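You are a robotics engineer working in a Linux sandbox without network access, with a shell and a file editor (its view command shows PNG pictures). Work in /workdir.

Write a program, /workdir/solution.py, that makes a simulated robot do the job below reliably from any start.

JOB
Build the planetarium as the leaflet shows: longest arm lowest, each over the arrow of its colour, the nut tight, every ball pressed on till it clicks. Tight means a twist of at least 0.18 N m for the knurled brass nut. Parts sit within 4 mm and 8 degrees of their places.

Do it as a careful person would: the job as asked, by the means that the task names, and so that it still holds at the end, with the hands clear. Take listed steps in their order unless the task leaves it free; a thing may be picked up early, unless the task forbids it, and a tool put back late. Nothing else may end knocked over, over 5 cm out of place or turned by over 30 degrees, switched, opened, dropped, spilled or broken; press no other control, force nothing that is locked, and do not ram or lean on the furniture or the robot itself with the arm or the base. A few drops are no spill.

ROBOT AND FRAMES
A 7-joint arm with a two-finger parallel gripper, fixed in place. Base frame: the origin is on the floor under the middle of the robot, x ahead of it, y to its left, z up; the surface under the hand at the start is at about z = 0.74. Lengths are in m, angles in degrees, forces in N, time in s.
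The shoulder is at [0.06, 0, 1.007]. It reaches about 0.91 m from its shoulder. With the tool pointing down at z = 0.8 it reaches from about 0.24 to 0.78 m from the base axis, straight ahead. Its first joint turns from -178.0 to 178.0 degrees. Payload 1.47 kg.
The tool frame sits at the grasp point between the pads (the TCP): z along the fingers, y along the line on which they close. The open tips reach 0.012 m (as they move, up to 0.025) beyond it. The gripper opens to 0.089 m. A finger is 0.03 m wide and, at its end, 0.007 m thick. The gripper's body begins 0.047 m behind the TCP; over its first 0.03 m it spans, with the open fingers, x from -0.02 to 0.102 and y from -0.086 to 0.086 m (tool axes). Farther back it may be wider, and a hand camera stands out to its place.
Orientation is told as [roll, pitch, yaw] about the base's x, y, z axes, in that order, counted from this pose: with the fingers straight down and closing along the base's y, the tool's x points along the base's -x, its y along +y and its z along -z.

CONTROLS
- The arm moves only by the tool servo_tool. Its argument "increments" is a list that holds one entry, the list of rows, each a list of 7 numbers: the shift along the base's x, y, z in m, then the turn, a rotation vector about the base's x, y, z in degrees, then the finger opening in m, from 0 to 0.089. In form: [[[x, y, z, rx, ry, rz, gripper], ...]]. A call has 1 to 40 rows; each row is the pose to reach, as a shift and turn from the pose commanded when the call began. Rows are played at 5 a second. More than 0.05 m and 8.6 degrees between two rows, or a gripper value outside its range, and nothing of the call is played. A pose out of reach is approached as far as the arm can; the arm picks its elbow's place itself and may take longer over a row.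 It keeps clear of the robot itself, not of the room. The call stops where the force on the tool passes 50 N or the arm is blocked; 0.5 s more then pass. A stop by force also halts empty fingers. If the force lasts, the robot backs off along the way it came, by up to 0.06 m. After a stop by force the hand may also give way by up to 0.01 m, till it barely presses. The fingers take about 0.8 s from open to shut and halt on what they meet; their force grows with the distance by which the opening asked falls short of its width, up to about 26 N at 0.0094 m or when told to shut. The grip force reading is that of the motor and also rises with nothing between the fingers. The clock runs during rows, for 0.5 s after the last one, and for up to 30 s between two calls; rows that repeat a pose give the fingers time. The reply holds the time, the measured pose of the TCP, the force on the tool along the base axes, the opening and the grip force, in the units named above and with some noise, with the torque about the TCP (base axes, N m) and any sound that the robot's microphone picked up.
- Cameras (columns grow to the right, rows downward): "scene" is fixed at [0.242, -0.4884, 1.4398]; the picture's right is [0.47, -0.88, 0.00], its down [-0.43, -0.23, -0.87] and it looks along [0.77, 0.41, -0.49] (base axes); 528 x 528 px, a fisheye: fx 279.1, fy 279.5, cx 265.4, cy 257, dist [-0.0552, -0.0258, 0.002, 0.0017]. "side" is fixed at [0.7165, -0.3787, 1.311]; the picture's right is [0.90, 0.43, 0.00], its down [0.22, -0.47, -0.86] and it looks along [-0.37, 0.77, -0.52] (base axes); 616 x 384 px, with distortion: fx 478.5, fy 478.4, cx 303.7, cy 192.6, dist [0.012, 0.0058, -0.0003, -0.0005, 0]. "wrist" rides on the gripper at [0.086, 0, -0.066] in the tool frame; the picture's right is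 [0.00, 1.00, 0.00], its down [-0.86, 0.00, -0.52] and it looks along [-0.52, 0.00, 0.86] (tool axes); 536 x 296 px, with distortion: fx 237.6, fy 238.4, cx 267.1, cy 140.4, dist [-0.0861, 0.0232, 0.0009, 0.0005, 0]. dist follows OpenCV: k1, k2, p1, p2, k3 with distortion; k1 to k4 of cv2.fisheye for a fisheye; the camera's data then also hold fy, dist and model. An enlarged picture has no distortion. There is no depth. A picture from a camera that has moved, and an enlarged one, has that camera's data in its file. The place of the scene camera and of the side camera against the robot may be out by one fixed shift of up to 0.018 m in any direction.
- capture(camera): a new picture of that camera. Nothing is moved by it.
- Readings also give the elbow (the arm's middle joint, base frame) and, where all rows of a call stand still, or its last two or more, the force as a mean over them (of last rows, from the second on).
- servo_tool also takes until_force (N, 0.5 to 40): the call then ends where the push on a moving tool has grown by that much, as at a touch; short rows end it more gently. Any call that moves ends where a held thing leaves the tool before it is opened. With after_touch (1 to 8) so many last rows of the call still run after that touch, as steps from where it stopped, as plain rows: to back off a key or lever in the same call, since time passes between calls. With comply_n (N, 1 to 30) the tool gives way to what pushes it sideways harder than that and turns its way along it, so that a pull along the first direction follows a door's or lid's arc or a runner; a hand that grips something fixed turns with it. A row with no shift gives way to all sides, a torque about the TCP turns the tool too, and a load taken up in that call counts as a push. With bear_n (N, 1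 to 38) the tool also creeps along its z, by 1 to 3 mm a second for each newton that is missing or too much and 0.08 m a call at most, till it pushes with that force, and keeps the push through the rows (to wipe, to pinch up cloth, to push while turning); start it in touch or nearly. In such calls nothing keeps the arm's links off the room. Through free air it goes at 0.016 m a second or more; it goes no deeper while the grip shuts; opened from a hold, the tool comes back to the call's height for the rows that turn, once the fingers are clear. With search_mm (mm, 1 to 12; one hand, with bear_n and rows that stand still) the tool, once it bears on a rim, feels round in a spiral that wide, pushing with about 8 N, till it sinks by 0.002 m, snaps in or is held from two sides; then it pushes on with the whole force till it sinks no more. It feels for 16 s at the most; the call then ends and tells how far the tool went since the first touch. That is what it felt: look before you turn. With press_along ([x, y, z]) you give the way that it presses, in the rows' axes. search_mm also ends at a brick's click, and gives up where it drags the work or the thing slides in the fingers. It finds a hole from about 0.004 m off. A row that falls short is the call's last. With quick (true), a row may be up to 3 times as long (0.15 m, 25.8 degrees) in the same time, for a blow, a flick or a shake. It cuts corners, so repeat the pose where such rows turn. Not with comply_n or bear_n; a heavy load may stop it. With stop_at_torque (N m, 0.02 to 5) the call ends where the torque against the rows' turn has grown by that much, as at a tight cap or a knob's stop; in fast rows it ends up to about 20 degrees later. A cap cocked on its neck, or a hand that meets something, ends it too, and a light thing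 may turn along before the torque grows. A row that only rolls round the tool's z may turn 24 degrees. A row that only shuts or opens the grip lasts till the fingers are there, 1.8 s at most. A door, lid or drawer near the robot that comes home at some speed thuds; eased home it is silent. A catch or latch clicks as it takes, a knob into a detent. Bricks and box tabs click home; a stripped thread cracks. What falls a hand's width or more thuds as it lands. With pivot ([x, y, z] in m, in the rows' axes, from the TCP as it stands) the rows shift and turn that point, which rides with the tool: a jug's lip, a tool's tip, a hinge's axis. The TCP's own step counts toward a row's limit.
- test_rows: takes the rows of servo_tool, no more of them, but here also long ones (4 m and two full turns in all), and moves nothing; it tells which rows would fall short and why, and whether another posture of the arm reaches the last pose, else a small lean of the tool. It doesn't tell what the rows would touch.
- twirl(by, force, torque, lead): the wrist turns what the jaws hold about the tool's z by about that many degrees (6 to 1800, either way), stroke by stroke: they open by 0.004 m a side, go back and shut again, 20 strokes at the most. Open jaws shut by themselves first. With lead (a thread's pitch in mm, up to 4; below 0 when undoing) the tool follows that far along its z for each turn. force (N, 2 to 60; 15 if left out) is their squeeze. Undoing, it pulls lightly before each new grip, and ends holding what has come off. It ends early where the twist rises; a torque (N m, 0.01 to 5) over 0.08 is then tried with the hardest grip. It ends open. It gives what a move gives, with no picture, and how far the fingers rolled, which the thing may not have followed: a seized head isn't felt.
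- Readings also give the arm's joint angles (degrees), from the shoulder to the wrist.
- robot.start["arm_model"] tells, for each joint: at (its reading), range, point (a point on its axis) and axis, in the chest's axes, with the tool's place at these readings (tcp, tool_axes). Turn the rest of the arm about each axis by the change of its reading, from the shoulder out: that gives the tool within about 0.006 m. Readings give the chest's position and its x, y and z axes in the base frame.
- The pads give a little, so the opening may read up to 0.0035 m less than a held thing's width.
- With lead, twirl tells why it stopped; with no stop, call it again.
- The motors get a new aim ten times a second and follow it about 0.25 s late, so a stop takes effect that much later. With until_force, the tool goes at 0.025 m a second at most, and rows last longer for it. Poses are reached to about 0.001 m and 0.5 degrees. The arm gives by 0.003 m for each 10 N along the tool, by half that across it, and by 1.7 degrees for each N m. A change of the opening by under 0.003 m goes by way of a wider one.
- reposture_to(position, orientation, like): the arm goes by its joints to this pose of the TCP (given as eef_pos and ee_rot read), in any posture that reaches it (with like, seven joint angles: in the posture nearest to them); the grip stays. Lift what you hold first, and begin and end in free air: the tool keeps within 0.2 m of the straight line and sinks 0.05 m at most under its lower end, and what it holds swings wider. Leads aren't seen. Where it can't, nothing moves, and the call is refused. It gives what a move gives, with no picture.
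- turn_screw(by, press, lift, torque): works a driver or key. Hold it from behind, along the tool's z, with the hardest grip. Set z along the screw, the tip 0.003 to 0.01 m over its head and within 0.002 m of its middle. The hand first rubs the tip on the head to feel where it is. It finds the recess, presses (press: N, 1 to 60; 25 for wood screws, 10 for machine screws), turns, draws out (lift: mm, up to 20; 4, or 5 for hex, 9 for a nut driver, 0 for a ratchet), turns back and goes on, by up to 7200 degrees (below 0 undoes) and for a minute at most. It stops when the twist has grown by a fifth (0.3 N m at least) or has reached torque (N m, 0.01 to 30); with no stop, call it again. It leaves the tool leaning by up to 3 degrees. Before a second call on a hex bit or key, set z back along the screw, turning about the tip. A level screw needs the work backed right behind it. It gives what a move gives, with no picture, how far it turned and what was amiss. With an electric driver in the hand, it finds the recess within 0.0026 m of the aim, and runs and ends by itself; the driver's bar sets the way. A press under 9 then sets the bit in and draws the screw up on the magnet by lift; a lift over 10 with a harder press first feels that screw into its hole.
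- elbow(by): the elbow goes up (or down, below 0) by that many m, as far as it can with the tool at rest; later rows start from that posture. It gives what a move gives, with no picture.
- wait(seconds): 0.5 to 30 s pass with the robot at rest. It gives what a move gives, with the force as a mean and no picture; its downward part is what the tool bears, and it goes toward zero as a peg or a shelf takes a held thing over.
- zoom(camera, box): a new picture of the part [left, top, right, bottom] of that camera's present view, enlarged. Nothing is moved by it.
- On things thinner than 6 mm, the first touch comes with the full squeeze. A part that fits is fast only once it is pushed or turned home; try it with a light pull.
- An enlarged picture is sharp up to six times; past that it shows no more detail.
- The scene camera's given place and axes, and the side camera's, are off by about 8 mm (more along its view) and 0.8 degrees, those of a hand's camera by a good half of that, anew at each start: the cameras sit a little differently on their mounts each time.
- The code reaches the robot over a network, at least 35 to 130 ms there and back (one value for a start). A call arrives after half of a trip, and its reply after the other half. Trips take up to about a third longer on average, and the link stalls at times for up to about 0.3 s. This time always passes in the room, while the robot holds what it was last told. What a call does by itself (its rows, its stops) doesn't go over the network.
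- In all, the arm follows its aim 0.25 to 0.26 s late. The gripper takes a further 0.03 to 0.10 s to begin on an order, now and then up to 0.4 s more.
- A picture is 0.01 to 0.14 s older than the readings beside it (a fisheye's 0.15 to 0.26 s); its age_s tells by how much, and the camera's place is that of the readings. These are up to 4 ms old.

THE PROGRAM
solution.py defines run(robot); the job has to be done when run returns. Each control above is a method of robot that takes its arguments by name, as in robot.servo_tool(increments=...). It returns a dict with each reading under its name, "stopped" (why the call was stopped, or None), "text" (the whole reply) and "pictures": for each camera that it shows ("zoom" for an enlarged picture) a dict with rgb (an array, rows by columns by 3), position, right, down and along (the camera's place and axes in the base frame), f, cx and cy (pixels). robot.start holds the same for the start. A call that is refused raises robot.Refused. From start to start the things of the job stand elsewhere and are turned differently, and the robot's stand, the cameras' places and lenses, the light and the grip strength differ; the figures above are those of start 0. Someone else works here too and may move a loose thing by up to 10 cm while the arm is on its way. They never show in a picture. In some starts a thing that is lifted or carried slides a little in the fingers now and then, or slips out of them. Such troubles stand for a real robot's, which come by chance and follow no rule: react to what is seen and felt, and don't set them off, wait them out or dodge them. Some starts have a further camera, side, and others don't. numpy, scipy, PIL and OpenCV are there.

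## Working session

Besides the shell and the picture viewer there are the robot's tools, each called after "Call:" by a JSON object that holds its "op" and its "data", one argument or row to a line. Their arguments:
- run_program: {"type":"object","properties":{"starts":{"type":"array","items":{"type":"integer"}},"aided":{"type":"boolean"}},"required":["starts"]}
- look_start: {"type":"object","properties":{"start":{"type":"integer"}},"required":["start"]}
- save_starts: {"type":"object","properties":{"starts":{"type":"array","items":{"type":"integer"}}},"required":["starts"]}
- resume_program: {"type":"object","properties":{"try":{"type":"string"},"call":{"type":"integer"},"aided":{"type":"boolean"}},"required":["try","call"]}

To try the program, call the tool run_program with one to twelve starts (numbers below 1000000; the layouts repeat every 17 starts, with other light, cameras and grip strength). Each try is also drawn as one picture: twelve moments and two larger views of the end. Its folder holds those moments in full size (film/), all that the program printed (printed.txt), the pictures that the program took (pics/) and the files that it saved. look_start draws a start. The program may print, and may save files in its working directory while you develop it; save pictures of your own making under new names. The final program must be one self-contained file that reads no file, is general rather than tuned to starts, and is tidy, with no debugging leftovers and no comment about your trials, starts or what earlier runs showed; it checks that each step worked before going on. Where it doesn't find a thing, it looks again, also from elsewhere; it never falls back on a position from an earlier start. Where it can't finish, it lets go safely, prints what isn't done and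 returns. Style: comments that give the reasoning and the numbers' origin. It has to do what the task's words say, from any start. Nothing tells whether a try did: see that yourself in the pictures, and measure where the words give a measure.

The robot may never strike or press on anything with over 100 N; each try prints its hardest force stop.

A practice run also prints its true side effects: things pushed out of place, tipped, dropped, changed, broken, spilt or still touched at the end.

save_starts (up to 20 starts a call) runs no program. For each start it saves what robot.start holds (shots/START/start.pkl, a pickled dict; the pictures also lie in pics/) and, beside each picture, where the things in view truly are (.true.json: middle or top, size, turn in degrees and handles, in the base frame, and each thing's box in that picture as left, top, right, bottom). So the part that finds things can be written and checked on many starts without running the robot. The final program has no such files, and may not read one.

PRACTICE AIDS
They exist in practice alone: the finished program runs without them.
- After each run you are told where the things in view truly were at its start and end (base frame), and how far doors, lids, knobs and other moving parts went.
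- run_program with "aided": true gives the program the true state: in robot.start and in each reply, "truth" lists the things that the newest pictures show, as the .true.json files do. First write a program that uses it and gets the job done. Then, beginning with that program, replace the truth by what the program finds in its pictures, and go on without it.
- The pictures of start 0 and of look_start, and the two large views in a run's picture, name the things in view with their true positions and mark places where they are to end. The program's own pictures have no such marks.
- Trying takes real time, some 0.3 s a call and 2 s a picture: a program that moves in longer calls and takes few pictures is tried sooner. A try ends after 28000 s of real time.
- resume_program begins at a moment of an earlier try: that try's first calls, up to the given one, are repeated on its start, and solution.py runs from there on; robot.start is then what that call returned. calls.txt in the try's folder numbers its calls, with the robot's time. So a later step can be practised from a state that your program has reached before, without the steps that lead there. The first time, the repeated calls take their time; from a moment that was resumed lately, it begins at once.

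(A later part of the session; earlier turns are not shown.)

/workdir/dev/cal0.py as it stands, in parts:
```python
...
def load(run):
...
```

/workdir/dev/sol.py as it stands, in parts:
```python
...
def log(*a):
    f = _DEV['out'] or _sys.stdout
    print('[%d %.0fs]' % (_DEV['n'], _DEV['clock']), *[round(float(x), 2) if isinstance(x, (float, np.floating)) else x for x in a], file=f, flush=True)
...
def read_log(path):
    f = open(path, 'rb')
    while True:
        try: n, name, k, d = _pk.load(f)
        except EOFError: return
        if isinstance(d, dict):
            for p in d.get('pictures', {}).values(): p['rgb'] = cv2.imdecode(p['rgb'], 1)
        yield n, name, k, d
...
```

Call:
{"op": "run_program", "data": {
  "starts": [100,101,102,103,104,105,106,107,108,109,110,111]
}}

```text
start 100: the program ran to its end; ended at 1775 s after 975 calls; force stops 0; side effects: none; picture: runs/023_start100/film.png
truly, at the start (base frame, m): star chart base middle [0.526, 0.038, 0.809], turned -89.0 degrees; blue planet arm middle [0.361, 0.066, 0.793], turned -117.0 degrees; teal planet arm middle [0.413, 0.289, 0.793], turned 137.0 degrees; yellow planet arm middle [0.675, 0.246, 0.781], turned 97.0 degrees; flat planet ring middle [0.509, -0.305, 0.758], turned -90.0 degrees; orange planet arm middle [0.544, 0.175, 0.775], turned -170.0 degrees; red planet arm middle [0.695, 0.459, 0.769], turned -34.0 degrees; green planet arm middle [0.547, 0.431, 0.771], turned 177.0 degrees; white planet arm middle [0.36, 0.428, 0.763], turned -59.0 degrees; brown planet arm middle [0.405, 0.589, 0.751], turned 56.0 degrees; blue planet middle [0.465, -0.044, 0.751], turned -5.0 degrees; teal planet middle [0.319, -0.375, 0.754], turned -133.0 degrees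; yellow planet middle [0.657, -0.036, 0.757], turned 89.0 degrees; orange planet middle [0.561, -0.098, 0.76], turned 98.0 degrees; red planet middle [0.348, -0.157, 0.754], turned 154.0 degrees; green planet middle [0.519, -0.406, 0.75], turned 13.0 degrees
truly, at the end (base frame, m): star chart base middle [0.525, 0.038, 0.809], turned -90.0 degrees; blue planet arm middle [0.574, -0.011, 0.827], turned -45.0 degrees; teal planet arm middle [0.525, 0.099, 0.833], turned 90.0 degrees; yellow planet arm middle [0.488, 0.0, 0.839], turned -135.0 degrees; flat planet ring middle [0.443, -0.044, 0.894], turned -120.0 degrees; orange planet arm middle [0.571, 0.038, 0.845], turned 0.0 degrees; red planet arm middle [0.498, 0.065, 0.851], turned 135.0 degrees; green planet arm middle [0.534, 0.007, 0.859], turned -92.0 degrees; white planet arm middle [0.542, 0.054, 0.863], turned 44.0 degrees; brown planet arm middle [0.509, 0.038, 0.869], turned -179.0 degrees; blue planet middle [0.628, -0.066, 0.889], turned 107.0 degrees; teal planet middle [0.525, 0.169, 0.889], turned -42.0 degrees; yellow planet middle [0.444, -0.044, 0.892], turned 28.0 degrees; orange planet middle [0.626, 0.039, 0.895], turned 179.0 degrees; red planet middle [0.465, 0.099, 0.884], turned 73.0 degrees; green planet middle [0.523, -0.033, 0.886], turned -126.0 degrees
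yellow arm: it is not seen in the hand
yellow arm: it is not seen in the hand
yellow arm: it is not seen in the hand
yellow arm: the hand did not get there
red planet: it did not click
The planetarium is built.

start 101: the program ran to its end; ended at 1414 s after 849 calls; force stops 0; side effects: none; picture: runs/023_start101/film.png
truly, at the start (base frame, m): star chart base middle [0.549, 0.018, 0.809], turned 149.0 degrees; blue planet arm middle [0.506, 0.2, 0.799], turned -12.0 degrees; teal planet arm middle [0.385, 0.254, 0.793], turned 90.0 degrees; yellow planet arm middle [0.679, 0.339, 0.781], turned 63.0 degrees; flat planet ring middle [0.509, -0.355, 0.758], turned -90.0 degrees; orange planet arm middle [0.652, 0.498, 0.775], turned -6.0 degrees; red planet arm middle [0.461, 0.408, 0.775], turned -2.0 degrees; green planet arm middle [0.575, 0.386, 0.771], turned -90.0 degrees; white planet arm middle [0.294, 0.415, 0.757], turned -110.0 degrees; brown planet arm middle [0.536, 0.287, 0.757], turned -152.0 degrees; blue planet middle [0.344, -0.141, 0.754], turned -57.0 degrees; teal planet middle [0.631, -0.142, 0.754], turned 151.0 degrees; yellow planet middle [0.418, -0.444, 0.757], turned -174.0 degrees; orange planet middle [0.422, -0.277, 0.766], turned 156.0 degrees; red planet middle [0.473, -0.276, 0.756], turned -149.0 degrees; green planet middle [0.564, -0.425, 0.752], turned -164.0 degrees
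truly, at the end (base frame, m): star chart base middle [0.548, 0.019, 0.809], turned 147.0 degrees; blue planet arm middle [0.481, 0.005, 0.827], turned -168.0 degrees; teal planet arm middle [0.599, -0.014, 0.833], turned -33.0 degrees; yellow planet arm middle [0.537, 0.071, 0.839], turned 102.0 degrees; flat planet ring middle [0.523, 0.132, 0.894], turned 105.0 degrees; orange planet arm middle [0.523, -0.02, 0.845], turned -123.0 degrees; red planet arm middle [0.586, 0.027, 0.851], turned 12.0 degrees; green planet arm middle [0.517, 0.027, 0.859], turned 147.0 degrees; white planet arm middle [0.553, -0.004, 0.863], turned -78.0 degrees; brown planet arm middle [0.557, 0.032, 0.869], turned 57.0 degrees; blue planet middle [0.406, -0.012, 0.889], turned -4.0 degrees; teal planet middle [0.658, -0.052, 0.889], turned -100.0 degrees; yellow planet middle [0.523, 0.132, 0.892], turned -114.0 degrees; orange planet middle [0.493, -0.066, 0.895], turned 156.0 degrees; red planet middle [0.633, 0.037, 0.884], turned -4.0 degrees; green planet middle [0.489, 0.057, 0.886], turned 150.0 degrees
green arm: it is no longer there
blue planet: it did not click
ring: it did not go over the planet
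The planetarium is built.

start 102: the program ran to its end; ended at 1489 s after 845 calls; force stops 0; side effects: none; picture: runs/023_start102/film.png
truly, at the start (base frame, m): star chart base middle [0.371, 0.442, 0.809], turned -45.0 degrees; blue planet arm middle [0.373, 0.644, 0.793], turned -45.0 degrees; teal planet arm middle [0.243, 0.335, 0.787], turned -27.0 degrees; yellow planet arm middle [0.184, 0.633, 0.787], turned 161.0 degrees; flat planet ring middle [0.611, 0.179, 0.758], turned -45.0 degrees; orange planet arm middle [0.253, 0.516, 0.775], turned 64.0 degrees; red planet arm middle [-0.013, 0.776, 0.769], turned 91.0 degrees; green planet arm middle [0.056, 0.681, 0.771], turned -150.0 degrees; white planet arm middle [0.013, 0.551, 0.763], turned -48.0 degrees; brown planet arm middle [-0.126, 0.667, 0.751], turned -28.0 degrees; blue planet middle [0.559, 0.254, 0.76], turned -45.0 degrees; teal planet middle [0.74, 0.177, 0.754], turned -107.0 degrees; yellow planet middle [0.735, 0.268, 0.757], turned -165.0 degrees; orange planet middle [0.466, 0.323, 0.76], turned 9.0 degrees; red planet middle [0.385, 0.139, 0.75], turned -20.0 degrees; green planet middle [0.51, 0.355, 0.752], turned -102.0 degrees
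truly, at the end (base frame, m): star chart base middle [0.371, 0.442, 0.809], turned -45.0 degrees; blue planet arm middle [0.44, 0.442, 0.827], turned 0.0 degrees; teal planet arm middle [0.328, 0.485, 0.833], turned 135.0 degrees; yellow planet arm middle [0.371, 0.388, 0.839], turned -90.0 degrees; flat planet ring middle [0.37, 0.325, 0.894], turned 165.0 degrees; orange planet arm middle [0.404, 0.474, 0.845], turned 45.0 degrees; red planet arm middle [0.333, 0.442, 0.851], turned 180.0 degrees; green planet arm middle [0.4, 0.427, 0.859], turned -45.0 degrees; white planet arm middle [0.371, 0.465, 0.863], turned 90.0 degrees; brown planet arm middle [0.36, 0.431, 0.869], turned -135.0 degrees; blue planet middle [0.517, 0.442, 0.889], turned -16.0 degrees; teal planet middle [0.279, 0.535, 0.889], turned -165.0 degrees; yellow planet middle [0.371, 0.326, 0.892], turned -31.0 degrees; orange planet middle [0.443, 0.513, 0.895], turned -171.0 degrees; red planet middle [0.285, 0.442, 0.884], turned 114.0 degrees; green planet middle [0.421, 0.392, 0.886], turned -1.0 degrees
white arm: it is not seen in the hand
white arm: it is not seen in the hand
white arm: it stuck on the post
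nut: the hand did not get there
teal planet: the hand did not get there
teal planet: the hand did not get there
teal planet: the hand did not get there
orange planet: the hand did not get there
orange planet: the hand did not get there
orange planet: the hand did not get there
The planetarium is built.

start 103: the program ran to its end; ended at 501 s after 243 calls; force stops 0; side effects: pl saturn arm is still touched; picture: runs/023_start103/film.png
truly, at the start (base frame, m): star chart base middle [0.408, 0.289, 0.809], turned 150.0 degrees; blue planet arm middle [0.241, 0.47, 0.799], turned 135.0 degrees; teal planet arm middle [0.199, 0.417, 0.793], turned 135.0 degrees; yellow planet arm middle [0.299, 0.525, 0.787], turned -26.0 degrees; flat planet ring middle [0.717, 0.073, 0.758], turned -45.0 degrees; orange planet arm middle [0.501, 0.489, 0.775], turned -67.0 degrees; red planet arm middle [0.112, 0.726, 0.769], turned -109.0 degrees; green planet arm middle [0.24, 0.644, 0.771], turned -45.0 degrees; white planet arm middle [0.083, 0.498, 0.763], turned -45.0 degrees; brown planet arm middle [0.414, 0.664, 0.751], turned 16.0 degrees; blue planet middle [0.636, 0.083, 0.76], turned 55.0 degrees; teal planet middle [0.532, 0.135, 0.76], turned -107.0 degrees; yellow planet middle [0.576, -0.063, 0.757], turned 11.0 degrees; orange planet middle [0.809, 0.045, 0.76], turned -88.0 degrees; red planet middle [0.681, 0.141, 0.756], turned -130.0 degrees; green planet middle [0.767, 0.0, 0.752], turned -49.0 degrees
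truly, at the end (base frame, m): star chart base middle [0.408, 0.289, 0.809], turned 150.0 degrees; blue planet arm middle [0.34, 0.27, 0.826], turned -165.0 degrees; teal planet arm middle [0.462, 0.256, 0.831], turned -30.0 degrees; yellow planet arm middle [0.336, 0.454, 1.104], turned -20.0 degrees; flat planet ring middle [0.717, 0.073, 0.758], turned -45.0 degrees; orange planet arm middle [0.501, 0.489, 0.775], turned -67.0 degrees; red planet arm middle [0.112, 0.726, 0.769], turned -109.0 degrees; green planet arm middle [0.24, 0.644, 0.771], turned -45.0 degrees; white planet arm middle [0.083, 0.498, 0.763], turned -45.0 degrees; brown planet arm middle [0.414, 0.664, 0.751], turned 16.0 degrees; blue planet middle [0.636, 0.083, 0.76], turned 55.0 degrees; teal planet middle [0.532, 0.135, 0.76], turned -107.0 degrees; yellow planet middle [0.576, -0.063, 0.757], turned 11.0 degrees; orange planet middle [0.809, 0.045, 0.76], turned -88.0 degrees; red planet middle [0.681, 0.141, 0.756], turned -130.0 degrees; green planet middle [0.767, 0.0, 0.752], turned -49.0 degrees
yellow arm: the hand did not get there
yellow arm: the hand did not get there
yellow arm: the hand did not get there
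yellow arm: the hand did not get there
yellow arm: the hand did not get there
yellow arm: the hand did not get there
yellow arm: the hand did not get there
yellow arm: the hand did not get there
yellow arm: the hand did not get there
yellow arm: the hand did not get there
yellow arm: the hand did not get there
yellow arm: the hand did not get there
Stopped, as the yellow arm could not be fitted. Not fitted: yellow arm, orange arm, red arm, green arm, white arm, brown arm, nut, sun, red planet, green planet, white planet, brown planet, moon, blue planet, teal planet, yellow planet, orange planet, ring
yellow arm: the hand did not get there
yellow arm: the hand did not get there
yellow arm: the hand did not get there

start 104: the program ran to its end; ended at 2120 s after 1122 calls; force stops 0; side effects: none; picture: runs/023_start104/film.png
truly, at the start (base frame, m): star chart base middle [0.632, -0.011, 0.809], turned -90.0 degrees; blue planet arm middle [0.649, 0.113, 0.793], turned -1.0 degrees; teal planet arm middle [0.471, 0.129, 0.787], turned -170.0 degrees; yellow planet arm middle [0.745, 0.286, 0.781], turned 101.0 degrees; flat planet ring middle [0.609, -0.355, 0.758], turned -90.0 degrees; orange planet arm middle [0.464, 0.03, 0.775], turned 156.0 degrees; red planet arm middle [0.649, 0.523, 0.769], turned 12.0 degrees; green planet arm middle [0.66, 0.387, 0.771], turned -91.0 degrees; white planet arm middle [0.454, 0.536, 0.757], turned -77.0 degrees; brown planet arm middle [0.609, 0.234, 0.757], turned -65.0 degrees; blue planet middle [0.45, -0.263, 0.76], turned 158.0 degrees; teal planet middle [0.404, -0.114, 0.754], turned -125.0 degrees; yellow planet middle [0.514, -0.198, 0.763], turned 149.0 degrees; orange planet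 middle [0.459, -0.435, 0.759], turned -26.0 degrees; red planet middle [0.587, -0.264, 0.756], turned 152.0 degrees; green planet middle [0.562, -0.133, 0.752], turned 178.0 degrees
truly, at the end (base frame, m): star chart base middle [0.662, -0.06, 0.809], turned -88.0 degrees; blue planet arm middle [0.713, -0.106, 0.827], turned -43.0 degrees; teal planet arm middle [0.659, 0.001, 0.833], turned 92.0 degrees; yellow planet arm middle [0.626, -0.1, 0.839], turned -132.0 degrees; flat planet ring middle [0.584, -0.146, 0.894], turned -90.0 degrees; orange planet arm middle [0.708, -0.058, 0.845], turned 3.0 degrees; red planet arm middle [0.634, -0.034, 0.851], turned 137.0 degrees; green planet arm middle [0.674, -0.091, 0.859], turned -88.0 degrees; white planet arm middle [0.678, -0.043, 0.863], turned 47.0 degrees; brown planet arm middle [0.646, -0.061, 0.869], turned -177.0 degrees; blue planet middle [0.77, -0.159, 0.889], turned 33.0 degrees; teal planet middle [0.657, 0.071, 0.889], turned 10.0 degrees; yellow planet middle [0.584, -0.146, 0.892], turned 154.0 degrees; orange planet middle [0.763, -0.055, 0.895], turned 41.0 degrees; red planet middle [0.599, -0.002, 0.884], turned -42.0 degrees; green planet middle [0.665, -0.131, 0.886], turned 124.0 degrees
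orange arm: the hand did not get there
green planet: it did not click
green planet: it did not click
white planet: the hand did not get there
white planet: the hand did not get there
white planet: the hand did not get there
moon: it did not come up
moon: the hand did not get there
moon: no grip was found that could seat it
blue planet: it did not click
The planetarium is built.

start 105: the program ran to its end; ended at 1284 s after 696 calls; force stops 0; side effects: none; picture: runs/023_start105/film.png
truly, at the start (base frame, m): star chart base middle [0.511, -0.019, 0.809], turned 149.0 degrees; blue planet arm middle [0.403, 0.212, 0.799], turned 90.0 degrees; teal planet arm middle [0.306, 0.021, 0.787], turned 125.0 degrees; yellow planet arm middle [0.539, 0.197, 0.787], turned 90.0 degrees; flat planet ring middle [0.459, -0.405, 0.758], turned -90.0 degrees; orange planet arm middle [0.471, 0.189, 0.781], turned 90.0 degrees; red planet arm middle [0.407, 0.339, 0.775], turned -22.0 degrees; green planet arm middle [0.484, 0.474, 0.765], turned 76.0 degrees; white planet arm middle [0.339, 0.503, 0.757], turned 155.0 degrees; brown planet arm middle [0.322, 0.196, 0.757], turned 167.0 degrees; blue planet middle [0.351, -0.335, 0.76], turned 140.0 degrees; teal planet middle [0.263, -0.187, 0.754], turned 83.0 degrees; yellow planet middle [0.513, -0.489, 0.757], turned -8.0 degrees; orange planet middle [0.609, -0.292, 0.76], turned 40.0 degrees; red planet middle [0.238, -0.4, 0.75], turned 42.0 degrees; green planet middle [0.412, -0.478, 0.752], turned 71.0 degrees
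truly, at the end (base frame, m): star chart base middle [0.511, -0.019, 0.809], turned 149.0 degrees; blue planet arm middle [0.445, -0.036, 0.827], turned -166.0 degrees; teal planet arm middle [0.564, -0.05, 0.833], turned -31.0 degrees; yellow planet arm middle [0.498, 0.033, 0.839], turned 104.0 degrees; flat planet ring middle [0.481, 0.093, 0.894], turned 90.0 degrees; orange planet arm middle [0.488, -0.059, 0.845], turned -121.0 degrees; red planet arm middle [0.548, -0.01, 0.851], turned 14.0 degrees; green planet arm middle [0.48, -0.011, 0.859], turned 149.0 degrees; white planet arm middle [0.517, -0.042, 0.863], turned -76.0 degrees; brown planet arm middle [0.52, -0.005, 0.869], turned 59.0 degrees; blue planet middle [0.37, -0.055, 0.889], turned -173.0 degrees; teal planet middle [0.624, -0.085, 0.889], turned -157.0 degrees; yellow planet middle [0.482, 0.093, 0.892], turned 142.0 degrees; orange planet middle [0.46, -0.106, 0.895], turned 9.0 degrees; red planet middle [0.594, 0.002, 0.884], turned -150.0 degrees; green planet middle [0.451, 0.018, 0.886], turned -19.0 degrees
The planetarium is built.

start 106: the program ran to its end; ended at 1679 s after 934 calls; force stops 0; side effects: none; picture: runs/023_start106/film.png
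truly, at the start (base frame, m): star chart base middle [0.352, 0.454, 0.809], turned -158.0 degrees; blue planet arm middle [0.1, 0.541, 0.799], turned 135.0 degrees; teal planet arm middle [0.057, 0.487, 0.793], turned 135.0 degrees; yellow planet arm middle [0.207, 0.626, 0.787], turned 135.0 degrees; flat planet ring middle [0.576, 0.144, 0.758], turned -45.0 degrees; orange planet arm middle [0.244, 0.73, 0.775], turned -53.0 degrees; red planet arm middle [-0.055, 0.765, 0.769], turned 168.0 degrees; green planet arm middle [0.099, 0.715, 0.771], turned -45.0 degrees; white planet arm middle [0.159, 0.309, 0.757], turned -44.0 degrees; brown planet arm middle [-0.015, 0.622, 0.757], turned -45.0 degrees; blue planet middle [0.621, 0.368, 0.751], turned 125.0 degrees; teal planet middle [0.568, 0.054, 0.754], turned -25.0 degrees; yellow planet middle [0.196, 0.364, 0.757], turned 137.0 degrees; orange planet middle [0.214, 0.225, 0.76], turned 83.0 degrees; red planet middle [0.621, 0.271, 0.75], turned 175.0 degrees; green planet middle [0.418, 0.214, 0.758], turned 125.0 degrees
truly, at the end (base frame, m): star chart base middle [0.352, 0.455, 0.809], turned -158.0 degrees; blue planet arm middle [0.326, 0.391, 0.827], turned -112.0 degrees; teal planet arm middle [0.408, 0.478, 0.833], turned 23.0 degrees; yellow planet arm middle [0.302, 0.475, 0.839], turned 158.0 degrees; flat planet ring middle [0.245, 0.498, 0.894], turned 60.0 degrees; orange planet arm middle [0.369, 0.412, 0.845], turned -67.0 degrees; red planet arm middle [0.366, 0.49, 0.851], turned 68.0 degrees; green planet arm middle [0.327, 0.433, 0.859], turned -157.0 degrees; white planet arm middle [0.373, 0.446, 0.863], turned -23.0 degrees; brown planet arm middle [0.346, 0.469, 0.869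], turned 112.0 degrees; blue planet middle [0.297, 0.319, 0.889], turned 154.0 degrees; teal planet middle [0.472, 0.505, 0.889], turned -11.0 degrees; yellow planet middle [0.244, 0.498, 0.892], turned 122.0 degrees; orange planet middle [0.391, 0.362, 0.895], turned 158.0 degrees; red planet middle [0.384, 0.534, 0.884], turned -19.0 degrees; green planet middle [0.286, 0.427, 0.886], turned 93.0 degrees
yellow arm: the hand did not get there
sun: the hand did not get there
sun: the hand did not get there
sun: the hand did not get there
brown planet: the hand did not get there
brown planet: the hand did not get there
brown planet: the hand did not get there
The planetarium is built.

start 107: the program ran to its end; ended at 1691 s after 894 calls; force stops 0; side effects: none; picture: runs/023_start107/film.png
truly, at the start (base frame, m): star chart base middle [0.438, 0.305, 0.809], turned -47.0 degrees; blue planet arm middle [0.206, 0.435, 0.799], turned 135.0 degrees; teal planet arm middle [0.238, 0.295, 0.787], turned -138.0 degrees; yellow planet arm middle [0.313, 0.52, 0.787], turned 135.0 degrees; flat planet ring middle [0.682, 0.038, 0.758], turned -45.0 degrees; orange planet arm middle [0.303, 0.203, 0.775], turned -78.0 degrees; red planet arm middle [0.229, 0.524, 0.775], turned -49.0 degrees; green planet arm middle [0.429, 0.531, 0.765], turned 149.0 degrees; white planet arm middle [0.258, 0.659, 0.757], turned 134.0 degrees; brown planet arm middle [-0.047, 0.528, 0.751], turned 157.0 degrees; blue planet middle [0.676, -0.075, 0.754], turned -117.0 degrees; teal planet middle [0.566, 0.213, 0.754], turned 9.0 degrees; yellow planet middle [0.668, -0.103, 0.757], turned -162.0 degrees; orange planet middle [0.469, 0.132, 0.76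], turned 139.0 degrees; red planet middle [0.77, 0.194, 0.75], turned -113.0 degrees; green planet middle [0.613, 0.274, 0.752], turned 93.0 degrees
truly, at the end (base frame, m): star chart base middle [0.438, 0.305, 0.809], turned -47.0 degrees; blue planet arm middle [0.507, 0.304, 0.827], turned -2.0 degrees; teal planet arm middle [0.396, 0.35, 0.833], turned 133.0 degrees; yellow planet arm middle [0.437, 0.252, 0.839], turned -91.0 degrees; flat planet ring middle [0.436, 0.189, 0.894], turned 29.0 degrees; orange planet arm middle [0.471, 0.337, 0.845], turned 43.0 degrees; red planet arm middle [0.4, 0.306, 0.851], turned 178.0 degrees; green planet arm middle [0.466, 0.29, 0.859], turned -47.0 degrees; white planet arm middle [0.439, 0.329, 0.863], turned 88.0 degrees; brown planet arm middle [0.426, 0.295, 0.869], turned -137.0 degrees; blue planet middle [0.584, 0.301, 0.889], turned 137.0 degrees; teal planet middle [0.348, 0.401, 0.889], turned -173.0 degrees; yellow planet middle [0.435, 0.19, 0.892], turned -73.0 degrees; orange planet middle [0.511, 0.375, 0.895], turned -131.0 degrees; red planet middle [0.352, 0.308, 0.884], turned -144.0 degrees; green planet middle [0.486, 0.254, 0.886], turned 138.0 degrees
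green arm: it did not come up
green arm: the hand did not get there
green arm: it is no longer there
white arm: it is not seen in the hand
white arm: it is not seen in the hand
white arm: it is not seen in the hand
red planet: the hand did not get there
red planet: the hand did not get there
red planet: the hand did not get there
blue planet: the hand did not get there
blue planet: the hand did not get there
blue planet: the hand did not get there
The planetarium is built.

start 108: the program ran to its end; ended at 1141 s after 690 calls; force stops 0; side effects: none; picture: runs/023_start108/film.png
truly, at the start (base frame, m): star chart base middle [0.421, 0.302, 0.809], turned 46.0 degrees; blue planet arm middle [0.277, 0.527, 0.799], turned 153.0 degrees; teal planet arm middle [0.234, 0.452, 0.793], turned 135.0 degrees; yellow planet arm middle [0.531, 0.534, 0.781], turned -73.0 degrees; flat planet ring middle [0.752, 0.109, 0.758], turned -45.0 degrees; orange planet arm middle [0.273, 0.663, 0.781], turned 113.0 degrees; red planet arm middle [0.415, 0.689, 0.769], turned -50.0 degrees; green planet arm middle [0.071, 0.647, 0.765], turned 57.0 degrees; white planet arm middle [0.119, 0.533, 0.763], turned -45.0 degrees; brown planet arm middle [0.181, 0.752, 0.751], turned 111.0 degrees; blue planet middle [0.663, 0.073, 0.76], turned -16.0 degrees; teal planet middle [0.593, 0.07, 0.76], turned -12.0 degrees; yellow planet middle [0.569, -0.007, 0.757], turned 64.0 degrees; orange planet middle [0.81, 0.25, 0.76], turned 113.0 degrees; red planet middle [0.651, 0.293, 0.75], turned 29.0 degrees; green planet middle [0.471, 0.075, 0.752], turned -94.0 degrees
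truly, at the end (base frame, m): star chart base middle [0.421, 0.302, 0.809], turned 46.0 degrees; blue planet arm middle [0.42, 0.37, 0.827], turned 91.0 degrees; teal planet arm middle [0.379, 0.258, 0.833], turned -134.0 degrees; yellow planet arm middle [0.474, 0.303, 0.839], turned 1.0 degrees; flat planet ring middle [0.752, 0.109, 0.758], turned -45.0 degrees; orange planet arm middle [0.388, 0.334, 0.845], turned 136.0 degrees; red planet arm middle [0.421, 0.263, 0.851], turned -89.0 degrees; green planet arm middle [0.435, 0.331, 0.859], turned 46.0 degrees; white planet arm middle [0.397, 0.301, 0.863], turned -180.0 degrees; brown planet arm middle [0.432, 0.29, 0.869], turned -44.0 degrees; blue planet middle [0.663, 0.073, 0.76], turned -16.0 degrees; teal planet middle [0.593, 0.07, 0.76], turned -12.0 degrees; yellow planet middle [0.569, -0.007, 0.757], turned 64.0 degrees; orange planet middle [0.81, 0.25, 0.76], turned 113.0 degrees; red planet middle [0.422, 0.216, 0.884], turned 105.0 degrees; green planet middle [0.47, 0.353, 0.886], turned -3.0 degrees
white planet: it was not found
white planet: it was not found
Stopped, as the white planet could not be fitted. Not fitted: white planet, brown planet, moon, blue planet, teal planet, yellow planet, orange planet, ring

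start 109: the program ran to its end; ended at 1448 s after 775 calls; force stops 0; side effects: none; picture: runs/023_start109/film.png
truly, at the start (base frame, m): star chart base middle [0.481, 0.334, 0.809], turned -44.0 degrees; blue planet arm middle [0.297, 0.26, 0.793], turned -48.0 degrees; teal planet arm middle [0.348, 0.387, 0.787], turned 41.0 degrees; yellow planet arm middle [0.229, 0.426, 0.787], turned 153.0 degrees; flat planet ring middle [0.717, 0.073, 0.758], turned -45.0 degrees; orange planet arm middle [0.354, 0.129, 0.775], turned -48.0 degrees; red planet arm middle [0.073, 0.654, 0.769], turned 66.0 degrees; green planet arm middle [0.331, 0.703, 0.765], turned 102.0 degrees; white planet arm middle [0.242, 0.629, 0.763], turned 101.0 degrees; brown planet arm middle [0.209, 0.787, 0.751], turned 58.0 degrees; blue planet middle [0.595, 0.249, 0.754], turned -4.0 degrees; teal planet middle [0.858, 0.133, 0.754], turned 4.0 degrees; yellow planet middle [0.53, 0.109, 0.763], turned -19.0 degrees; orange planet middle [0.675, 0.334, 0.76], turned -111.0 degrees; red planet middle [0.814, 0.066, 0.75], turned 137.0 degrees; green planet middle [0.706, 0.293, 0.752], turned 35.0 degrees
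truly, at the end (base frame, m): star chart base middle [0.48, 0.334, 0.809], turned -44.0 degrees; blue planet arm middle [0.549, 0.335, 0.827], turned 1.0 degrees; teal planet arm middle [0.437, 0.376, 0.833], turned 136.0 degrees; yellow planet arm middle [0.481, 0.28, 0.839], turned -89.0 degrees; flat planet ring middle [0.482, 0.217, 0.894], turned 0.0 degrees; orange planet arm middle [0.512, 0.367, 0.845], turned 46.0 degrees; red planet arm middle [0.442, 0.333, 0.851], turned -179.0 degrees; green planet arm middle [0.509, 0.319, 0.859], turned -44.0 degrees; white planet arm middle [0.48, 0.357, 0.863], turned 90.0 degrees; brown planet arm middle [0.469, 0.322, 0.869], turned -134.0 degrees; blue planet middle [0.626, 0.337, 0.889], turned -93.0 degrees; teal planet middle [0.386, 0.425, 0.889], turned -11.0 degrees; yellow planet middle [0.483, 0.218, 0.892], turned -64.0 degrees; orange planet middle [0.55, 0.406, 0.895], turned -81.0 degrees; red planet middle [0.395, 0.332, 0.884], turned -164.0 degrees; green planet middle [0.531, 0.284, 0.886], turned 125.0 degrees
The planetarium is built.

start 110: the program ran to its end; ended at 1413 s after 767 calls; force stops 0; side effects: none; picture: runs/023_start110/film.png
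truly, at the start (base frame, m): star chart base middle [0.364, 0.475, 0.809], turned -48.0 degrees; blue planet arm middle [0.155, 0.563, 0.799], turned 136.0 degrees; teal planet arm middle [0.23, 0.352, 0.787], turned 167.0 degrees; yellow planet arm middle [0.362, 0.653, 0.781], turned -44.0 degrees; flat planet ring middle [0.611, 0.179, 0.758], turned -45.0 degrees; orange planet arm middle [0.218, 0.597, 0.781], turned 136.0 degrees; red planet arm middle [0.231, 0.757, 0.769], turned -45.0 degrees; green planet arm middle [0.149, 0.737, 0.771], turned -44.0 degrees; white planet arm middle [0.029, 0.588, 0.763], turned 142.0 degrees; brown planet arm middle [0.032, 0.751, 0.751], turned 57.0 degrees; blue planet middle [0.513, 0.365, 0.754], turned -25.0 degrees; teal planet middle [0.527, 0.333, 0.759], turned 131.0 degrees; yellow planet middle [0.61, 0.416, 0.757], turned -6.0 degrees; orange planet middle [0.588, 0.03, 0.76], turned 63.0 degrees; red planet middle [0.548, 0.083, 0.755], turned 169.0 degrees; green planet middle [0.651, 0.281, 0.758], turned -62.0 degrees
truly, at the end (base frame, m): star chart base middle [0.364, 0.474, 0.809], turned -48.0 degrees; blue planet arm middle [0.432, 0.471, 0.827], turned -2.0 degrees; teal planet arm middle [0.322, 0.519, 0.833], turned 133.0 degrees; yellow planet arm middle [0.361, 0.421, 0.839], turned -93.0 degrees; flat planet ring middle [0.358, 0.359, 0.894], turned 75.0 degrees; orange planet arm middle [0.397, 0.506, 0.845], turned 43.0 degrees; red planet arm middle [0.325, 0.476, 0.851], turned 177.0 degrees; green planet arm middle [0.392, 0.458, 0.859], turned -48.0 degrees; white planet arm middle [0.365, 0.498, 0.863], turned 87.0 degrees; brown planet arm middle [0.352, 0.464, 0.869], turned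 -138.0 degrees; blue planet middle [0.51, 0.468, 0.889], turned -129.0 degrees; teal planet middle [0.275, 0.571, 0.889], turned 57.0 degrees; yellow planet middle [0.359, 0.359, 0.892], turned 84.0 degrees; orange planet middle [0.438, 0.543, 0.895], turned 33.0 degrees; red planet middle [0.278, 0.478, 0.884], turned -107.0 degrees; green planet middle [0.411, 0.422, 0.886], turned 59.0 degrees
The planetarium is built.

start 111: the program ran to its end; ended at 1853 s after 942 calls; force stops 0; side effects: none; picture: runs/023_start111/film.png
truly, at the start (base frame, m): star chart base middle [0.58, 0.057, 0.809], turned 2.0 degrees; blue planet arm middle [0.403, 0.262, 0.799], turned 90.0 degrees; teal planet arm middle [0.645, 0.323, 0.787], turned 72.0 degrees; yellow planet arm middle [0.539, 0.247, 0.787], turned 90.0 degrees; flat planet ring middle [0.459, -0.355, 0.758], turned -90.0 degrees; orange planet arm middle [0.416, -0.003, 0.775], turned -103.0 degrees; red planet arm middle [0.331, 0.329, 0.775], turned 76.0 degrees; green planet arm middle [0.421, 0.531, 0.765], turned -126.0 degrees; white planet arm middle [0.307, 0.522, 0.757], turned -114.0 degrees; brown planet arm middle [0.339, 0.222, 0.757], turned -41.0 degrees; blue planet middle [0.601, -0.096, 0.754], turned -26.0 degrees; teal planet middle [0.363, -0.484, 0.752], turned 25.0 degrees; yellow planet middle [0.355, -0.146, 0.757], turned -148.0 degrees; orange planet middle [0.375, -0.315, 0.766], turned 156.0 degrees; red planet middle [0.255, -0.156, 0.75], turned 10.0 degrees; green planet middle [0.428, -0.138, 0.752], turned 178.0 degrees
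truly, at the end (base frame, m): star chart base middle [0.58, 0.057, 0.809], turned 2.0 degrees; blue planet arm middle [0.627, 0.107, 0.827], turned 47.0 degrees; teal planet arm middle [0.519, 0.055, 0.833], turned -178.0 degrees; yellow planet arm middle [0.619, 0.02, 0.839], turned -43.0 degrees; flat planet ring middle [0.664, -0.023, 0.894], turned -30.0 degrees; orange planet arm middle [0.578, 0.103, 0.845], turned 92.0 degrees; red planet arm middle [0.554, 0.029, 0.851], turned -133.0 degrees; green planet arm middle [0.61, 0.068, 0.859], turned 2.0 degrees; white planet arm middle [0.563, 0.073, 0.863], turned 137.0 degrees; brown planet arm middle [0.58, 0.041, 0.869], turned -88.0 degrees; blue planet middle [0.679, 0.164, 0.889], turned 155.0 degrees; teal planet middle [0.449, 0.052, 0.889], turned 10.0 degrees; yellow planet middle [0.665, -0.022, 0.892], turned -178.0 degrees; orange planet middle [0.576, 0.158, 0.895], turned -85.0 degrees; red planet middle [0.521, -0.006, 0.884], turned -50.0 degrees; green planet middle [0.651, 0.059, 0.886], turned -90.0 degrees
blue arm: it is not seen in the hand
blue arm: it is not seen in the hand
blue arm: it is not seen in the hand
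white arm: it is not seen in the hand
white arm: it is not seen in the hand
white arm: it is not seen in the hand
moon: it did not come up
moon: it did not click
The planetarium is built.
```

```bash
cd /workdir; ls runs | tail -12
```

```text
023_start100
023_start101
023_start102
023_start103
023_start104
023_start105
023_start106
023_start107
023_start108
023_start109
023_start110
023_start111
```

```bash
cd /workdir; for s in 100 101 102 103 104 106 107 108 111; do echo "== $s"; grep -n "TROUBLE\|left the tool\|thud" runs/023_start$s/out.txt | cut -c1-130 | awk 'NR<=14'; done; cat dev/lg.sh
```

```text
== 100
218:[251 426s] TROUBLE yellow arm it is not seen in the hand
220:[255 430s] TROUBLE yellow arm it is not seen in the hand
222:[259 433s] TROUBLE yellow arm it is not seen in the hand
233:[264 474s]   <servo_tool> stopped in row 6: the held thing left the tool; the commanded pose is now the measured one
234:[264 474s] TROUBLE yellow arm the hand did not get there
475:[616 1197s] TROUBLE red planet it did not click
== 101
191:[237 355s] TROUBLE green arm it is no longer there
556:[675 1161s] TROUBLE blue planet it did not click
648:[831 1393s] TROUBLE ring it did not go over the planet
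== 102
246:[272 439s] TROUBLE white arm it is not seen in the hand
248:[276 443s] TROUBLE white arm it is not seen in the hand
266:[296 476s] TROUBLE white arm it stuck on the post
319:[378 608s]   <reposture_to> stopped: the held thing left the tool; the commanded pose is now the measured one
321:[378 608s] TROUBLE nut the hand did not get there
568:[664 1208s] TROUBLE teal planet the hand did not get there
572:[667 1210s] TROUBLE teal planet the hand did not get there
576:[670 1214s] TROUBLE teal planet the hand did not get there
635:[758 1360s] TROUBLE orange planet the hand did not get there
639:[761 1362s] TROUBLE orange planet the hand did not get there
643:[764 1366s] TROUBLE orange planet the hand did not get there
== 103
177:[175 270s] TROUBLE yellow arm the hand did not get there
181:[178 272s] TROUBLE yellow arm the hand did not get there
185:[181 276s] TROUBLE yellow arm the hand did not get there
198:[185 280s] TROUBLE yellow arm the hand did not get there
202:[188 313s] TROUBLE yellow arm the hand did not get there
206:[191 317s] TROUBLE yellow arm the hand did not get there
219:[195 320s] TROUBLE yellow arm the hand did not get there
223:[198 353s] TROUBLE yellow arm the hand did not get there
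227:[201 357s] TROUBLE yellow arm the hand did not get there
240:[205 360s] TROUBLE yellow arm the hand did not get there
244:[208 393s] TROUBLE yellow arm the hand did not get there
248:[211 396s] TROUBLE yellow arm the hand did not get there
261:[215 398s] TROUBLE yellow arm the hand did not get there
274:[219 431s] TROUBLE yellow arm the hand did not get there
== 104
190:[198 317s]   <reposture_to> stopped: the held thing left the tool; the commanded pose is now the measured one
192:[198 317s] TROUBLE orange arm the hand did not get there
412:[496 974s] TROUBLE green planet it did not click
421:[508 990s] TROUBLE green planet it did not click
446:[545 1040s] TROUBLE white planet the hand did not get there
450:[548 1042s] TROUBLE white planet the hand did not get there
454:[551 1045s] TROUBLE white planet the hand did not get there
562:[654 1222s]   <servo_tool> stopped in row 11: the held thing left the tool; the commanded pose is now the measured one
563:[654 1222s] TROUBLE moon it did not come up
615:[703 1339s]   <servo_tool> stopped in row 1: the held thing left the tool; the commanded pose is now the measured one
616:[703 1339s] TROUBLE moon the hand did not get there
779:[859 1679s] TROUBLE moon no grip was found that could seat it
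873:[956 1874s] TROUBLE blue planet it did not click
== 106
153:[154 241s]   <servo_tool> stopped in row 8: the held thing left the tool; the commanded pose is now the measured one
154:[154 241s] TROUBLE yellow arm the hand did not get there
377:[501 977s] TROUBLE sun the hand did not get there
381:[504 979s] TROUBLE sun the hand did not get there
385:[507 982s] TROUBLE sun the hand did not get there
484:[676 1252s] TROUBLE brown planet the hand did not get there
488:[679 1256s] TROUBLE brown planet the hand did not get there
492:[682 1260s] TROUBLE brown planet the hand did not get there
== 107
232:[231 399s] TROUBLE green arm it did not come up
258:[252 455s]   <reposture_to> heard: thud stopped: the held thing left the tool; the commanded pose is now the measured one
260:[252 455s] TROUBLE green arm the hand did not get there
280:[265 492s] TROUBLE green arm it is no longer there
331:[315 578s] TROUBLE white arm it is not seen in the hand
333:[319 581s] TROUBLE white arm it is not seen in the hand
335:[323 585s] TROUBLE white arm it is not seen in the hand
448:[463 958s] TROUBLE red planet the hand did not get there
452:[466 961s] TROUBLE red planet the hand did not get there
456:[469 965s] TROUBLE red planet the hand did not get there
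604:[650 1268s] TROUBLE blue planet the hand did not get there
608:[653 1270s] TROUBLE blue planet the hand did not get there
612:[656 1274s] TROUBLE blue planet the hand did not get there
== 108
743:[571 1004s] TROUBLE white planet it was not found
851:[683 1133s] TROUBLE white planet it was not found
== 111
119:[94 133s] TROUBLE blue arm it is not seen in the hand
121:[98 137s] TROUBLE blue arm it is not seen in the hand
123:[102 141s] TROUBLE blue arm it is not seen in the hand
134:[108 183s]   <servo_tool> stopped in row 4: the held thing left the tool; the commanded pose is now the measured one
250:[288 507s] TROUBLE white arm it is not seen in the hand
252:[292 510s] TROUBLE white arm it is not seen in the hand
254:[296 514s] TROUBLE white arm it is not seen in the hand
544:[663 1346s] TROUBLE moon it did not come up
660:[777 1586s] TROUBLE moon it did not click
#!/bin/bash
# lg.sh RUN FROM TO [maxlines]
awk -v a=$2 -v b=$3 '{n=substr($1,2)+0; if(substr($1,1,1)!="[" || (n>=a && n<=b)) print}' /workdir/runs/$1/out.txt | grep -v -e ' cand ' -e reposture -e 'at grasp' -e 'fingers rolled' | sed 's/; the commanded pose.*//; s/the force on the tool changed by as much as was asked/force/; s/<servo_tool> //; s/  */ /g; s/\[ /[/g; s/ \]/]/g' | cut -c1-${5:-200} | head -${4:-60}
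```

```bash
cd /workdir; dev/lg.sh 023_start103 150 190 50 260; echo; dev/lg.sh 023_start102 655 680 40 260
```

```text
[152 225s] over seat [-0.08 -0.41 96.87] 0.17
[153 230s] stopped in row 22: force
[153 230s] lower [0.32 0.29 3.07] [-0.4 0.1 0.4]
[156 234s] chart 0.99 [407.81 288.34 740.11] [-0.19 0.1 0.] [0. 0. 0.01]
[157 234s] check teal arm 0.95 [0.09 -0.02 -0.4] [0.16 0.38 -0.01]
[160 240s] chart 0.97 [408.12 288.74 740.11] [0.31 0.4 -0.] [0. -0. 0.03]
[160 240s] review ['orange planet']
[161 240s] confirm yellow arm 0.97 [250.37 548.54 745.97] [-0.37 0.01 -0.22] [-0.06 0.05 0.03]
[161 240s] plan yellow arm True 5.38 2.44 28 42.0 42 [-14.35 0. 27.46] lean 33.0
[164 255s] confirm yellow arm 0.98 [250.48 548.62 745.87] [0.11 0.07 -0.1] [-0.01 -0.01 0.02]
[164 255s] confirm yellow arm 0.97 [250.39 548.6 745.85] [-0.09 -0.02 -0.02] [-0.06 0.03 0.]
[167 260s] lower [-1.23 0.23 -0.7] [-0.45 0.29 0.12]
[171 264s] shut 28.1 [-0.2 0.05 0.]
[173 270s] own swing 40 30.0
[175 270s] no way to [403.96 304.49 933.88]
[175 270s] TROUBLE yellow arm the hand did not get there
[176 272s] own swing 40 30.0
[178 272s] no way to [403.96 304.49 933.88]
[178 272s] TROUBLE yellow arm the hand did not get there
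[179 276s] own swing 40 30.0
[181 276s] no way to [403.96 304.49 933.88]
[181 276s] TROUBLE yellow arm the hand did not get there
[183 280s] grip yellow arm 0.97 [-15.09 0.13 29.28] [0.11 0.17 1.62] [0.03 0.01 0.01] 28.1
[183 280s] parking [237.1 485.3 746.13] 0.56 0.0 5.93 0.0
[183 280s] parking [237.1 485.3 746.13] 0.56 0.0 5.93 0.0
[183 280s] parking [279.1 464.3 746.13] 0.6 0.0 5.97 0.0
[183 280s] parking [279.1 464.3 746.13] 0.6 0.0 5.99 0.0
[183 280s] parking [237.1 443.3 746.13] 0.68 0.0 6.05 0.0
[183 280s] parking [237.1 443.3 746.13] 0.68 0.27 6.32 0.0
[183 280s] parking [321.1 506.3 746.13] 1.05 0.0 6.42 0.0
[183 280s] parking [321.1 506.3 746.13] 1.05 0.0 6.42 0.0
[183 280s] own swing 34 30.0
[185 280s] no way to [234.3 487.08 808.9]
[185 280s] TROUBLE yellow arm the hand did not get there
[186 313s] own swing 40 30.0
[188 313s] no way to [404.13 304.64 935.5]
[188 313s] TROUBLE yellow arm the hand did not get there
[189 317s] own swing 40 30.0

[657 1199s] lower [-0.76 -0.22 -1.18] [-0.39 -0.15 0.01]
[660 1202s] shut 24.4 [0.07 0.06 0.05]
[662 1208s] own swing 38 30.0
[664 1208s] no way to [282.34 522.36 937.39]
[664 1208s] TROUBLE teal planet the hand did not get there
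[665 1210s] own swing 38 30.0
[667 1210s] no way to [282.34 522.36 937.39]
[667 1210s] TROUBLE teal planet the hand did not get there
[668 1214s] own swing 38 30.0
[670 1214s] no way to [282.34 522.36 937.39]
[670 1214s] TROUBLE teal planet the hand did not get there
[672 1217s] stub in hand 2.84 3.23
[672 1217s] grip teal planet 0.99 [0.61 0.11 15.82] [-0.01 0.11 0.14] [0.04 0.09 -0.02] 24.4
[672 1217s] parking [603.42 2.41 740.11] 1.19 0.0 1.78 0.0
[676 1232s] stopped in row 8: force
[676 1232s] lower [0.49 0.32 2.5] [0. 0.2 0.3]
```

```bash
cd /workdir/dev; cat raw.py; grep -n "REFUSED" ../runs/023_start1*/out.txt | cut -c1-250 | awk -F: '{k=$1; c[k]++; if(c[k]<=2) print}'; python3 - <<'EOF'
from sol import *
for run,a,b in(('023_start103',172,178),('023_start102',661,665)):
  for n,name,k,d in read_log('../runs/%s/log.pkl'%run):
    if a<=n<=b:
        print(n,name,{x:np.round(v,3) for x,v in k.items() if x!='increments'}, (d if isinstance(d,str) else (d['text'] if name=='test_rows' else d.get('joint angles'))))
    if n>b: break
EOF
```

```text
from sol import *
import sys,pickle
f=open('/workdir/runs/%s/log.pkl'%sys.argv[1],'rb'); a,b=map(int,sys.argv[2:4])
while True:
    try: n,name,k,d=pickle.load(f)
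    except EOFError: break
    if n>b: break
    if n>=a:
        if isinstance(d,str): print(n,name,d[:100]); continue
        if 'eef_pos' in d: print(n,name[:6],'t%.1f'%d['clock'],np.round(1000*np.array(d['eef_pos'])),np.round(d['ee_rot']),'F',d['force'],'gap %.1f'%(1000*d['finger_gap']),d['grip_force'],len(k['increments'][0]) if 'increments' in k else '',(d['stopped'] or '')[:50],d['text'].partition('heard:')[2][:14].split('\n')[0])
        elif name!='zoom': print(n,name,d['text'][:160])
../runs/023_start102/out.txt:565:[662 1208s] REFUSED reposture_to it found no way there; nothing moved
../runs/023_start102/out.txt:569:[665 1210s] REFUSED reposture_to it found no way there; nothing moved
../runs/023_start103/out.txt:5:[13 12s] REFUSED reposture_to it found no way there; nothing moved
../runs/023_start103/out.txt:16:[48 59s] REFUSED reposture_to it found no way there; nothing moved
../runs/023_start104/out.txt:157:[142 224s] REFUSED reposture_to it found no way there; nothing moved
../runs/023_start104/out.txt:443:[543 1040s] REFUSED reposture_to it found no way there; nothing moved
../runs/023_start106/out.txt:134:[119 180s] REFUSED reposture_to it found no way there; nothing moved
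../runs/023_start106/out.txt:374:[499 977s] REFUSED reposture_to it found no way there; nothing moved
../runs/023_start107/out.txt:445:[461 958s] REFUSED reposture_to it found no way there; nothing moved
../runs/023_start107/out.txt:449:[464 961s] REFUSED reposture_to it found no way there; nothing moved
../runs/023_start108/out.txt:215:[118 191s] REFUSED reposture_to it found no way there; nothing moved
../runs/023_start108/out.txt:692:[557 983s] REFUSED reposture_to it found no way there; nothing moved
../runs/023_start109/out.txt:13:[41 55s] REFUSED reposture_to it found no way there; nothing moved
../runs/023_start110/out.txt:430:[560 1085s] REFUSED reposture_to it found no way there; nothing moved
../runs/023_start111/out.txt:478:[585 1168s] REFUSED reposture_to it found no way there; nothing moved
172 servo_tool {'until_force': np.int64(5)} [55.8, 34.2, 4.8, 98.5, 37.2, 56.5, -117.8]
173 servo_tool {} [55.4, 30.3, 4.9, 97.6, 35.6, 60.5, -114.6]
173 reposture_to {'position': array([0.4 , 0.3 , 0.98]), 'orientation': array([ -0.01,  33.05, 104.62]), 'like': array([ 54.46,  13.3 ,   0.  ,  99.9 , -24.76,  89.46, 135.1 ])} it found no way there; nothing moved
174 test_rows {} would fall short: row 9, 10, 11, 12 (row 9: joint 7 at its end (1 is at the shoulder); short by 0.005 m and 54.0 degrees; another posture of the arm reaches the last pose)
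175 test_rows {} would fall short: row 11, 12 (row 11: joint 7 at its end (1 is at the shoulder); short by 0.017 m and 8.0 degrees; another posture of the arm reaches the last pose)
176 wait {'seconds': np.int64(1)} [55.4, 30.3, 4.9, 97.5, 35.6, 60.5, -114.6]
176 reposture_to {'position': array([0.4 , 0.3 , 0.98]), 'orientation': array([ -0.01,  33.05, 104.62]), 'like': array([ 54.46,  13.3 ,   0.  ,  99.9 , -24.76,  89.46, 135.1 ])} it found no way there; nothing moved
177 test_rows {} would fall short: row 9, 10, 11, 12 (row 9: joint 7 at its end (1 is at the shoulder); short by 0.005 m and 54.0 degrees; another posture of the arm reaches the last pose)
178 test_rows {} would fall short: row 11, 12 (row 11: joint 7 at its end (1 is at the shoulder); short by 0.017 m and 8.0 degrees; another posture of the arm reaches the last pose)
661 servo_tool {'until_force': np.int64(5)} [12.5, 46.4, 8.2, 79.5, -29.6, 44.3, -113.0]
662 servo_tool {} [11.8, 42.6, 9.5, 78.5, -28.1, 49.0, -115.2]
662 reposture_to {'position': array([0.28, 0.52, 1.06]), 'orientation': array([  0.21, -19.76, 105.  ]), 'like': array([ 62.17,   5.62,  -0.  , 100.03,  15.47,  60.65, 131.13])} it found no way there; nothing moved
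663 test_rows {} would fall short: row 9, 10, 11, 12 (row 9: joint 7 at its end (1 is at the shoulder); short by 0.008 m and 42.0 degrees; another posture of the arm reaches the last pose)
664 test_rows {} would fall short: row 10, 11, 12 (row 10: joint 7 at its end (1 is at the shoulder); short by 0.009 m and 2.0 degrees; another posture of the arm reaches the last pose)
665 wait {'seconds': np.int64(1)} [11.8, 42.6, 9.5, 78.5, -28.1, 49.0, -115.2]
665 reposture_to {'position': array([0.28, 0.52, 1.06]), 'orientation': array([  0.21, -19.76, 105.  ]), 'like': array([ 62.17,   5.62,  -0.  , 100.03,  15.47,  60.65, 131.13])} it found no way there; nothing moved
```

```bash
cd /workdir/dev; cat > /tmp/r.py <<'EOF'
import pickle,glob,numpy as np
np.set_printoptions(precision=0,suppress=True,linewidth=200)
ok=[];bad=[]
for r in sorted(glob.glob('../runs/023_*')):
    f=open(r+'/log.pkl','rb'); q=None; last=None
    while True:
        try: n,name,k,d=pickle.load(f)
        except EOFError: break
        if name=='reposture_to':
            dq=np.array(k['like'])-q
            if isinstance(d,str):
                key=tuple(np.round(dq/5))
                if key!=last: bad.append((r[-3:],n,dq,round(gap),p,np.array(k['position'])*1000))
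                last=key
            else: ok.append((dq,gap))
        if isinstance(d,dict) and 'joint angles' in d: q=np.array(d['joint angles']); gap=1000*d['finger_gap']; p=1000*np.array(d['eef_pos'])
for b in bad: print(*b)
A=np.array([o[0] for o in ok]); g=np.array([o[1] for o in ok]); print(len(A), np.sort(np.abs(A[:,6]))[-40:], np.sort(np.abs(A[g<60,6]))[-20:])
EOF
python3 /tmp/r.py
```

```text
102 662 [ 50. -37. -10.  22.  44.  12. 246.] 24 [735. 179. 860.] [ 282.  522. 1060.]
102 756 [  22.   30.   10.  -60.  -42.   28. -139.] 37 [469. 321. 940.] [ 433.  522. 1020.]
103 13 [ 65.  11. -33.  40. -19. -30.  39.] 89 [ 546.  196. 1072.] [ 382.  181. 1212.]
103 48 [ 39.  31. -13. -40.   4.  27.  22.] 89 [  60.  444. 1060.] [-173.  471. 1068.]
103 173 [ -1. -17.  -5.   2. -60.  29. 250.] 28 [253. 548. 861.] [404. 304. 980.]
103 183 [ 27.  -5.  -5.   6. -68.   8. 244.] 28 [253. 548. 861.] [234. 487. 860.]
103 186 [ -1. -17.  -5.   2. -60.  29. 250.] 28 [253. 548. 861.] [404. 305. 980.]
103 193 [ 27.  -5.  -5.   6. -68.   8. 244.] 28 [253. 548. 861.] [234. 487. 860.]
103 196 [ -1. -17.  -5.   2. -60.  29. 250.] 28 [253. 548. 861.] [404. 305. 980.]
103 203 [ 27.  -5.  -5.   6. -68.   8. 244.] 28 [253. 548. 861.] [234. 487. 860.]
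103 206 [ -1. -17.  -5.   3. -60.  29. 249.] 28 [253. 548. 861.] [404. 304. 980.]
103 213 [ 27.  -5.  -5.   6. -68.   8. 244.] 28 [253. 548. 861.] [234. 487. 860.]
103 217 [ 27.  -5.  -5.   7. -68.   7. 244.] 28 [253. 548. 861.] [235. 487. 860.]
104 142 [  -8.   -2.   -0.  -24. -147.   20.  215.] 28 [527. 135. 812.] [650. -41. 980.]
104 543 [  29.  -15.    6.    8.  -37.   29. -205.] 20 [ 777. -270.  940.] [ 693.   -5. 1020.]
106 119 [   4.  -24.   -3.  -22. -132.    6.  212.] 28 [107. 439. 816.] [ 327.  445. 1140.]
106 499 [-35.  32.  -2. -64.  20.  50. 190.] 47 [120. 502. 901.] [ 378.  454. 1020.]
106 674 [  61.   -4.   -1.  -36.  -34.   51. -112.] 15 [684. 151. 811.] [ 332.  507. 1060.]
107 461 [ 16. -69.  -1.  58.  42.  22. 181.] 17 [772. 192. 813.] [ 355.  305. 1060.]
107 584 [  5. -78.  23.  83.  20.  -8. 306.] 15 [801.  48. 860.] [ 403.  273. 1020.]
107 648 [  56.  -20.    1.   12.  -69.   -5. -164.] 24 [677. -74. 860.] [574. 306. 980.]
108 118 [ -44.  -41.    0.   26.   97.  -33. -207.] 28 [273. 412. 821.] [413. 283. 980.]
108 557 [58.  0. -4. -2. -2.  1.  4.] 89 [ 181.  395. 1008.] [-185.  340. 1020.]
108 612 [ 39.  -1. -30.  -0.   6.  -1.  -4.] 89 [ -56.  514. 1076.] [-180.  470. 1076.]
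108 674 [ 38.   1. -17.  -1.  -7.  -2.  10.] 89 [-61. 385. 987.] [-178.  341.  994.]
109 41 [ 65.  38.  -3. -66.  37.  58.  28.] 89 [301. 352. 980.] [-170.  469. 1072.]
110 560 [  3. -56.  10.  58.  22. -28. 209.] 13 [627. 366. 812.] [ 432.  435. 1020.]
111 585 [ 14.  -2.   1.  -2. -54.   0. 254.] 12 [ 472. -147.  813.] [ 471. -109.  821.]
630 [203. 203. 204. 205. 206. 207. 209. 209. 213. 213. 216. 216. 216. 219. 219. 222. 223. 223. 225. 226. 226. 229. 235. 240. 240. 243. 245. 248. 249. 249. 250. 252. 255. 257. 262. 271. 275. 278. 281.
 284.] [203. 203. 203. 205. 206. 216. 216. 219. 222. 223. 223. 229. 235. 240. 245. 248. 249. 249. 257. 284.]
```

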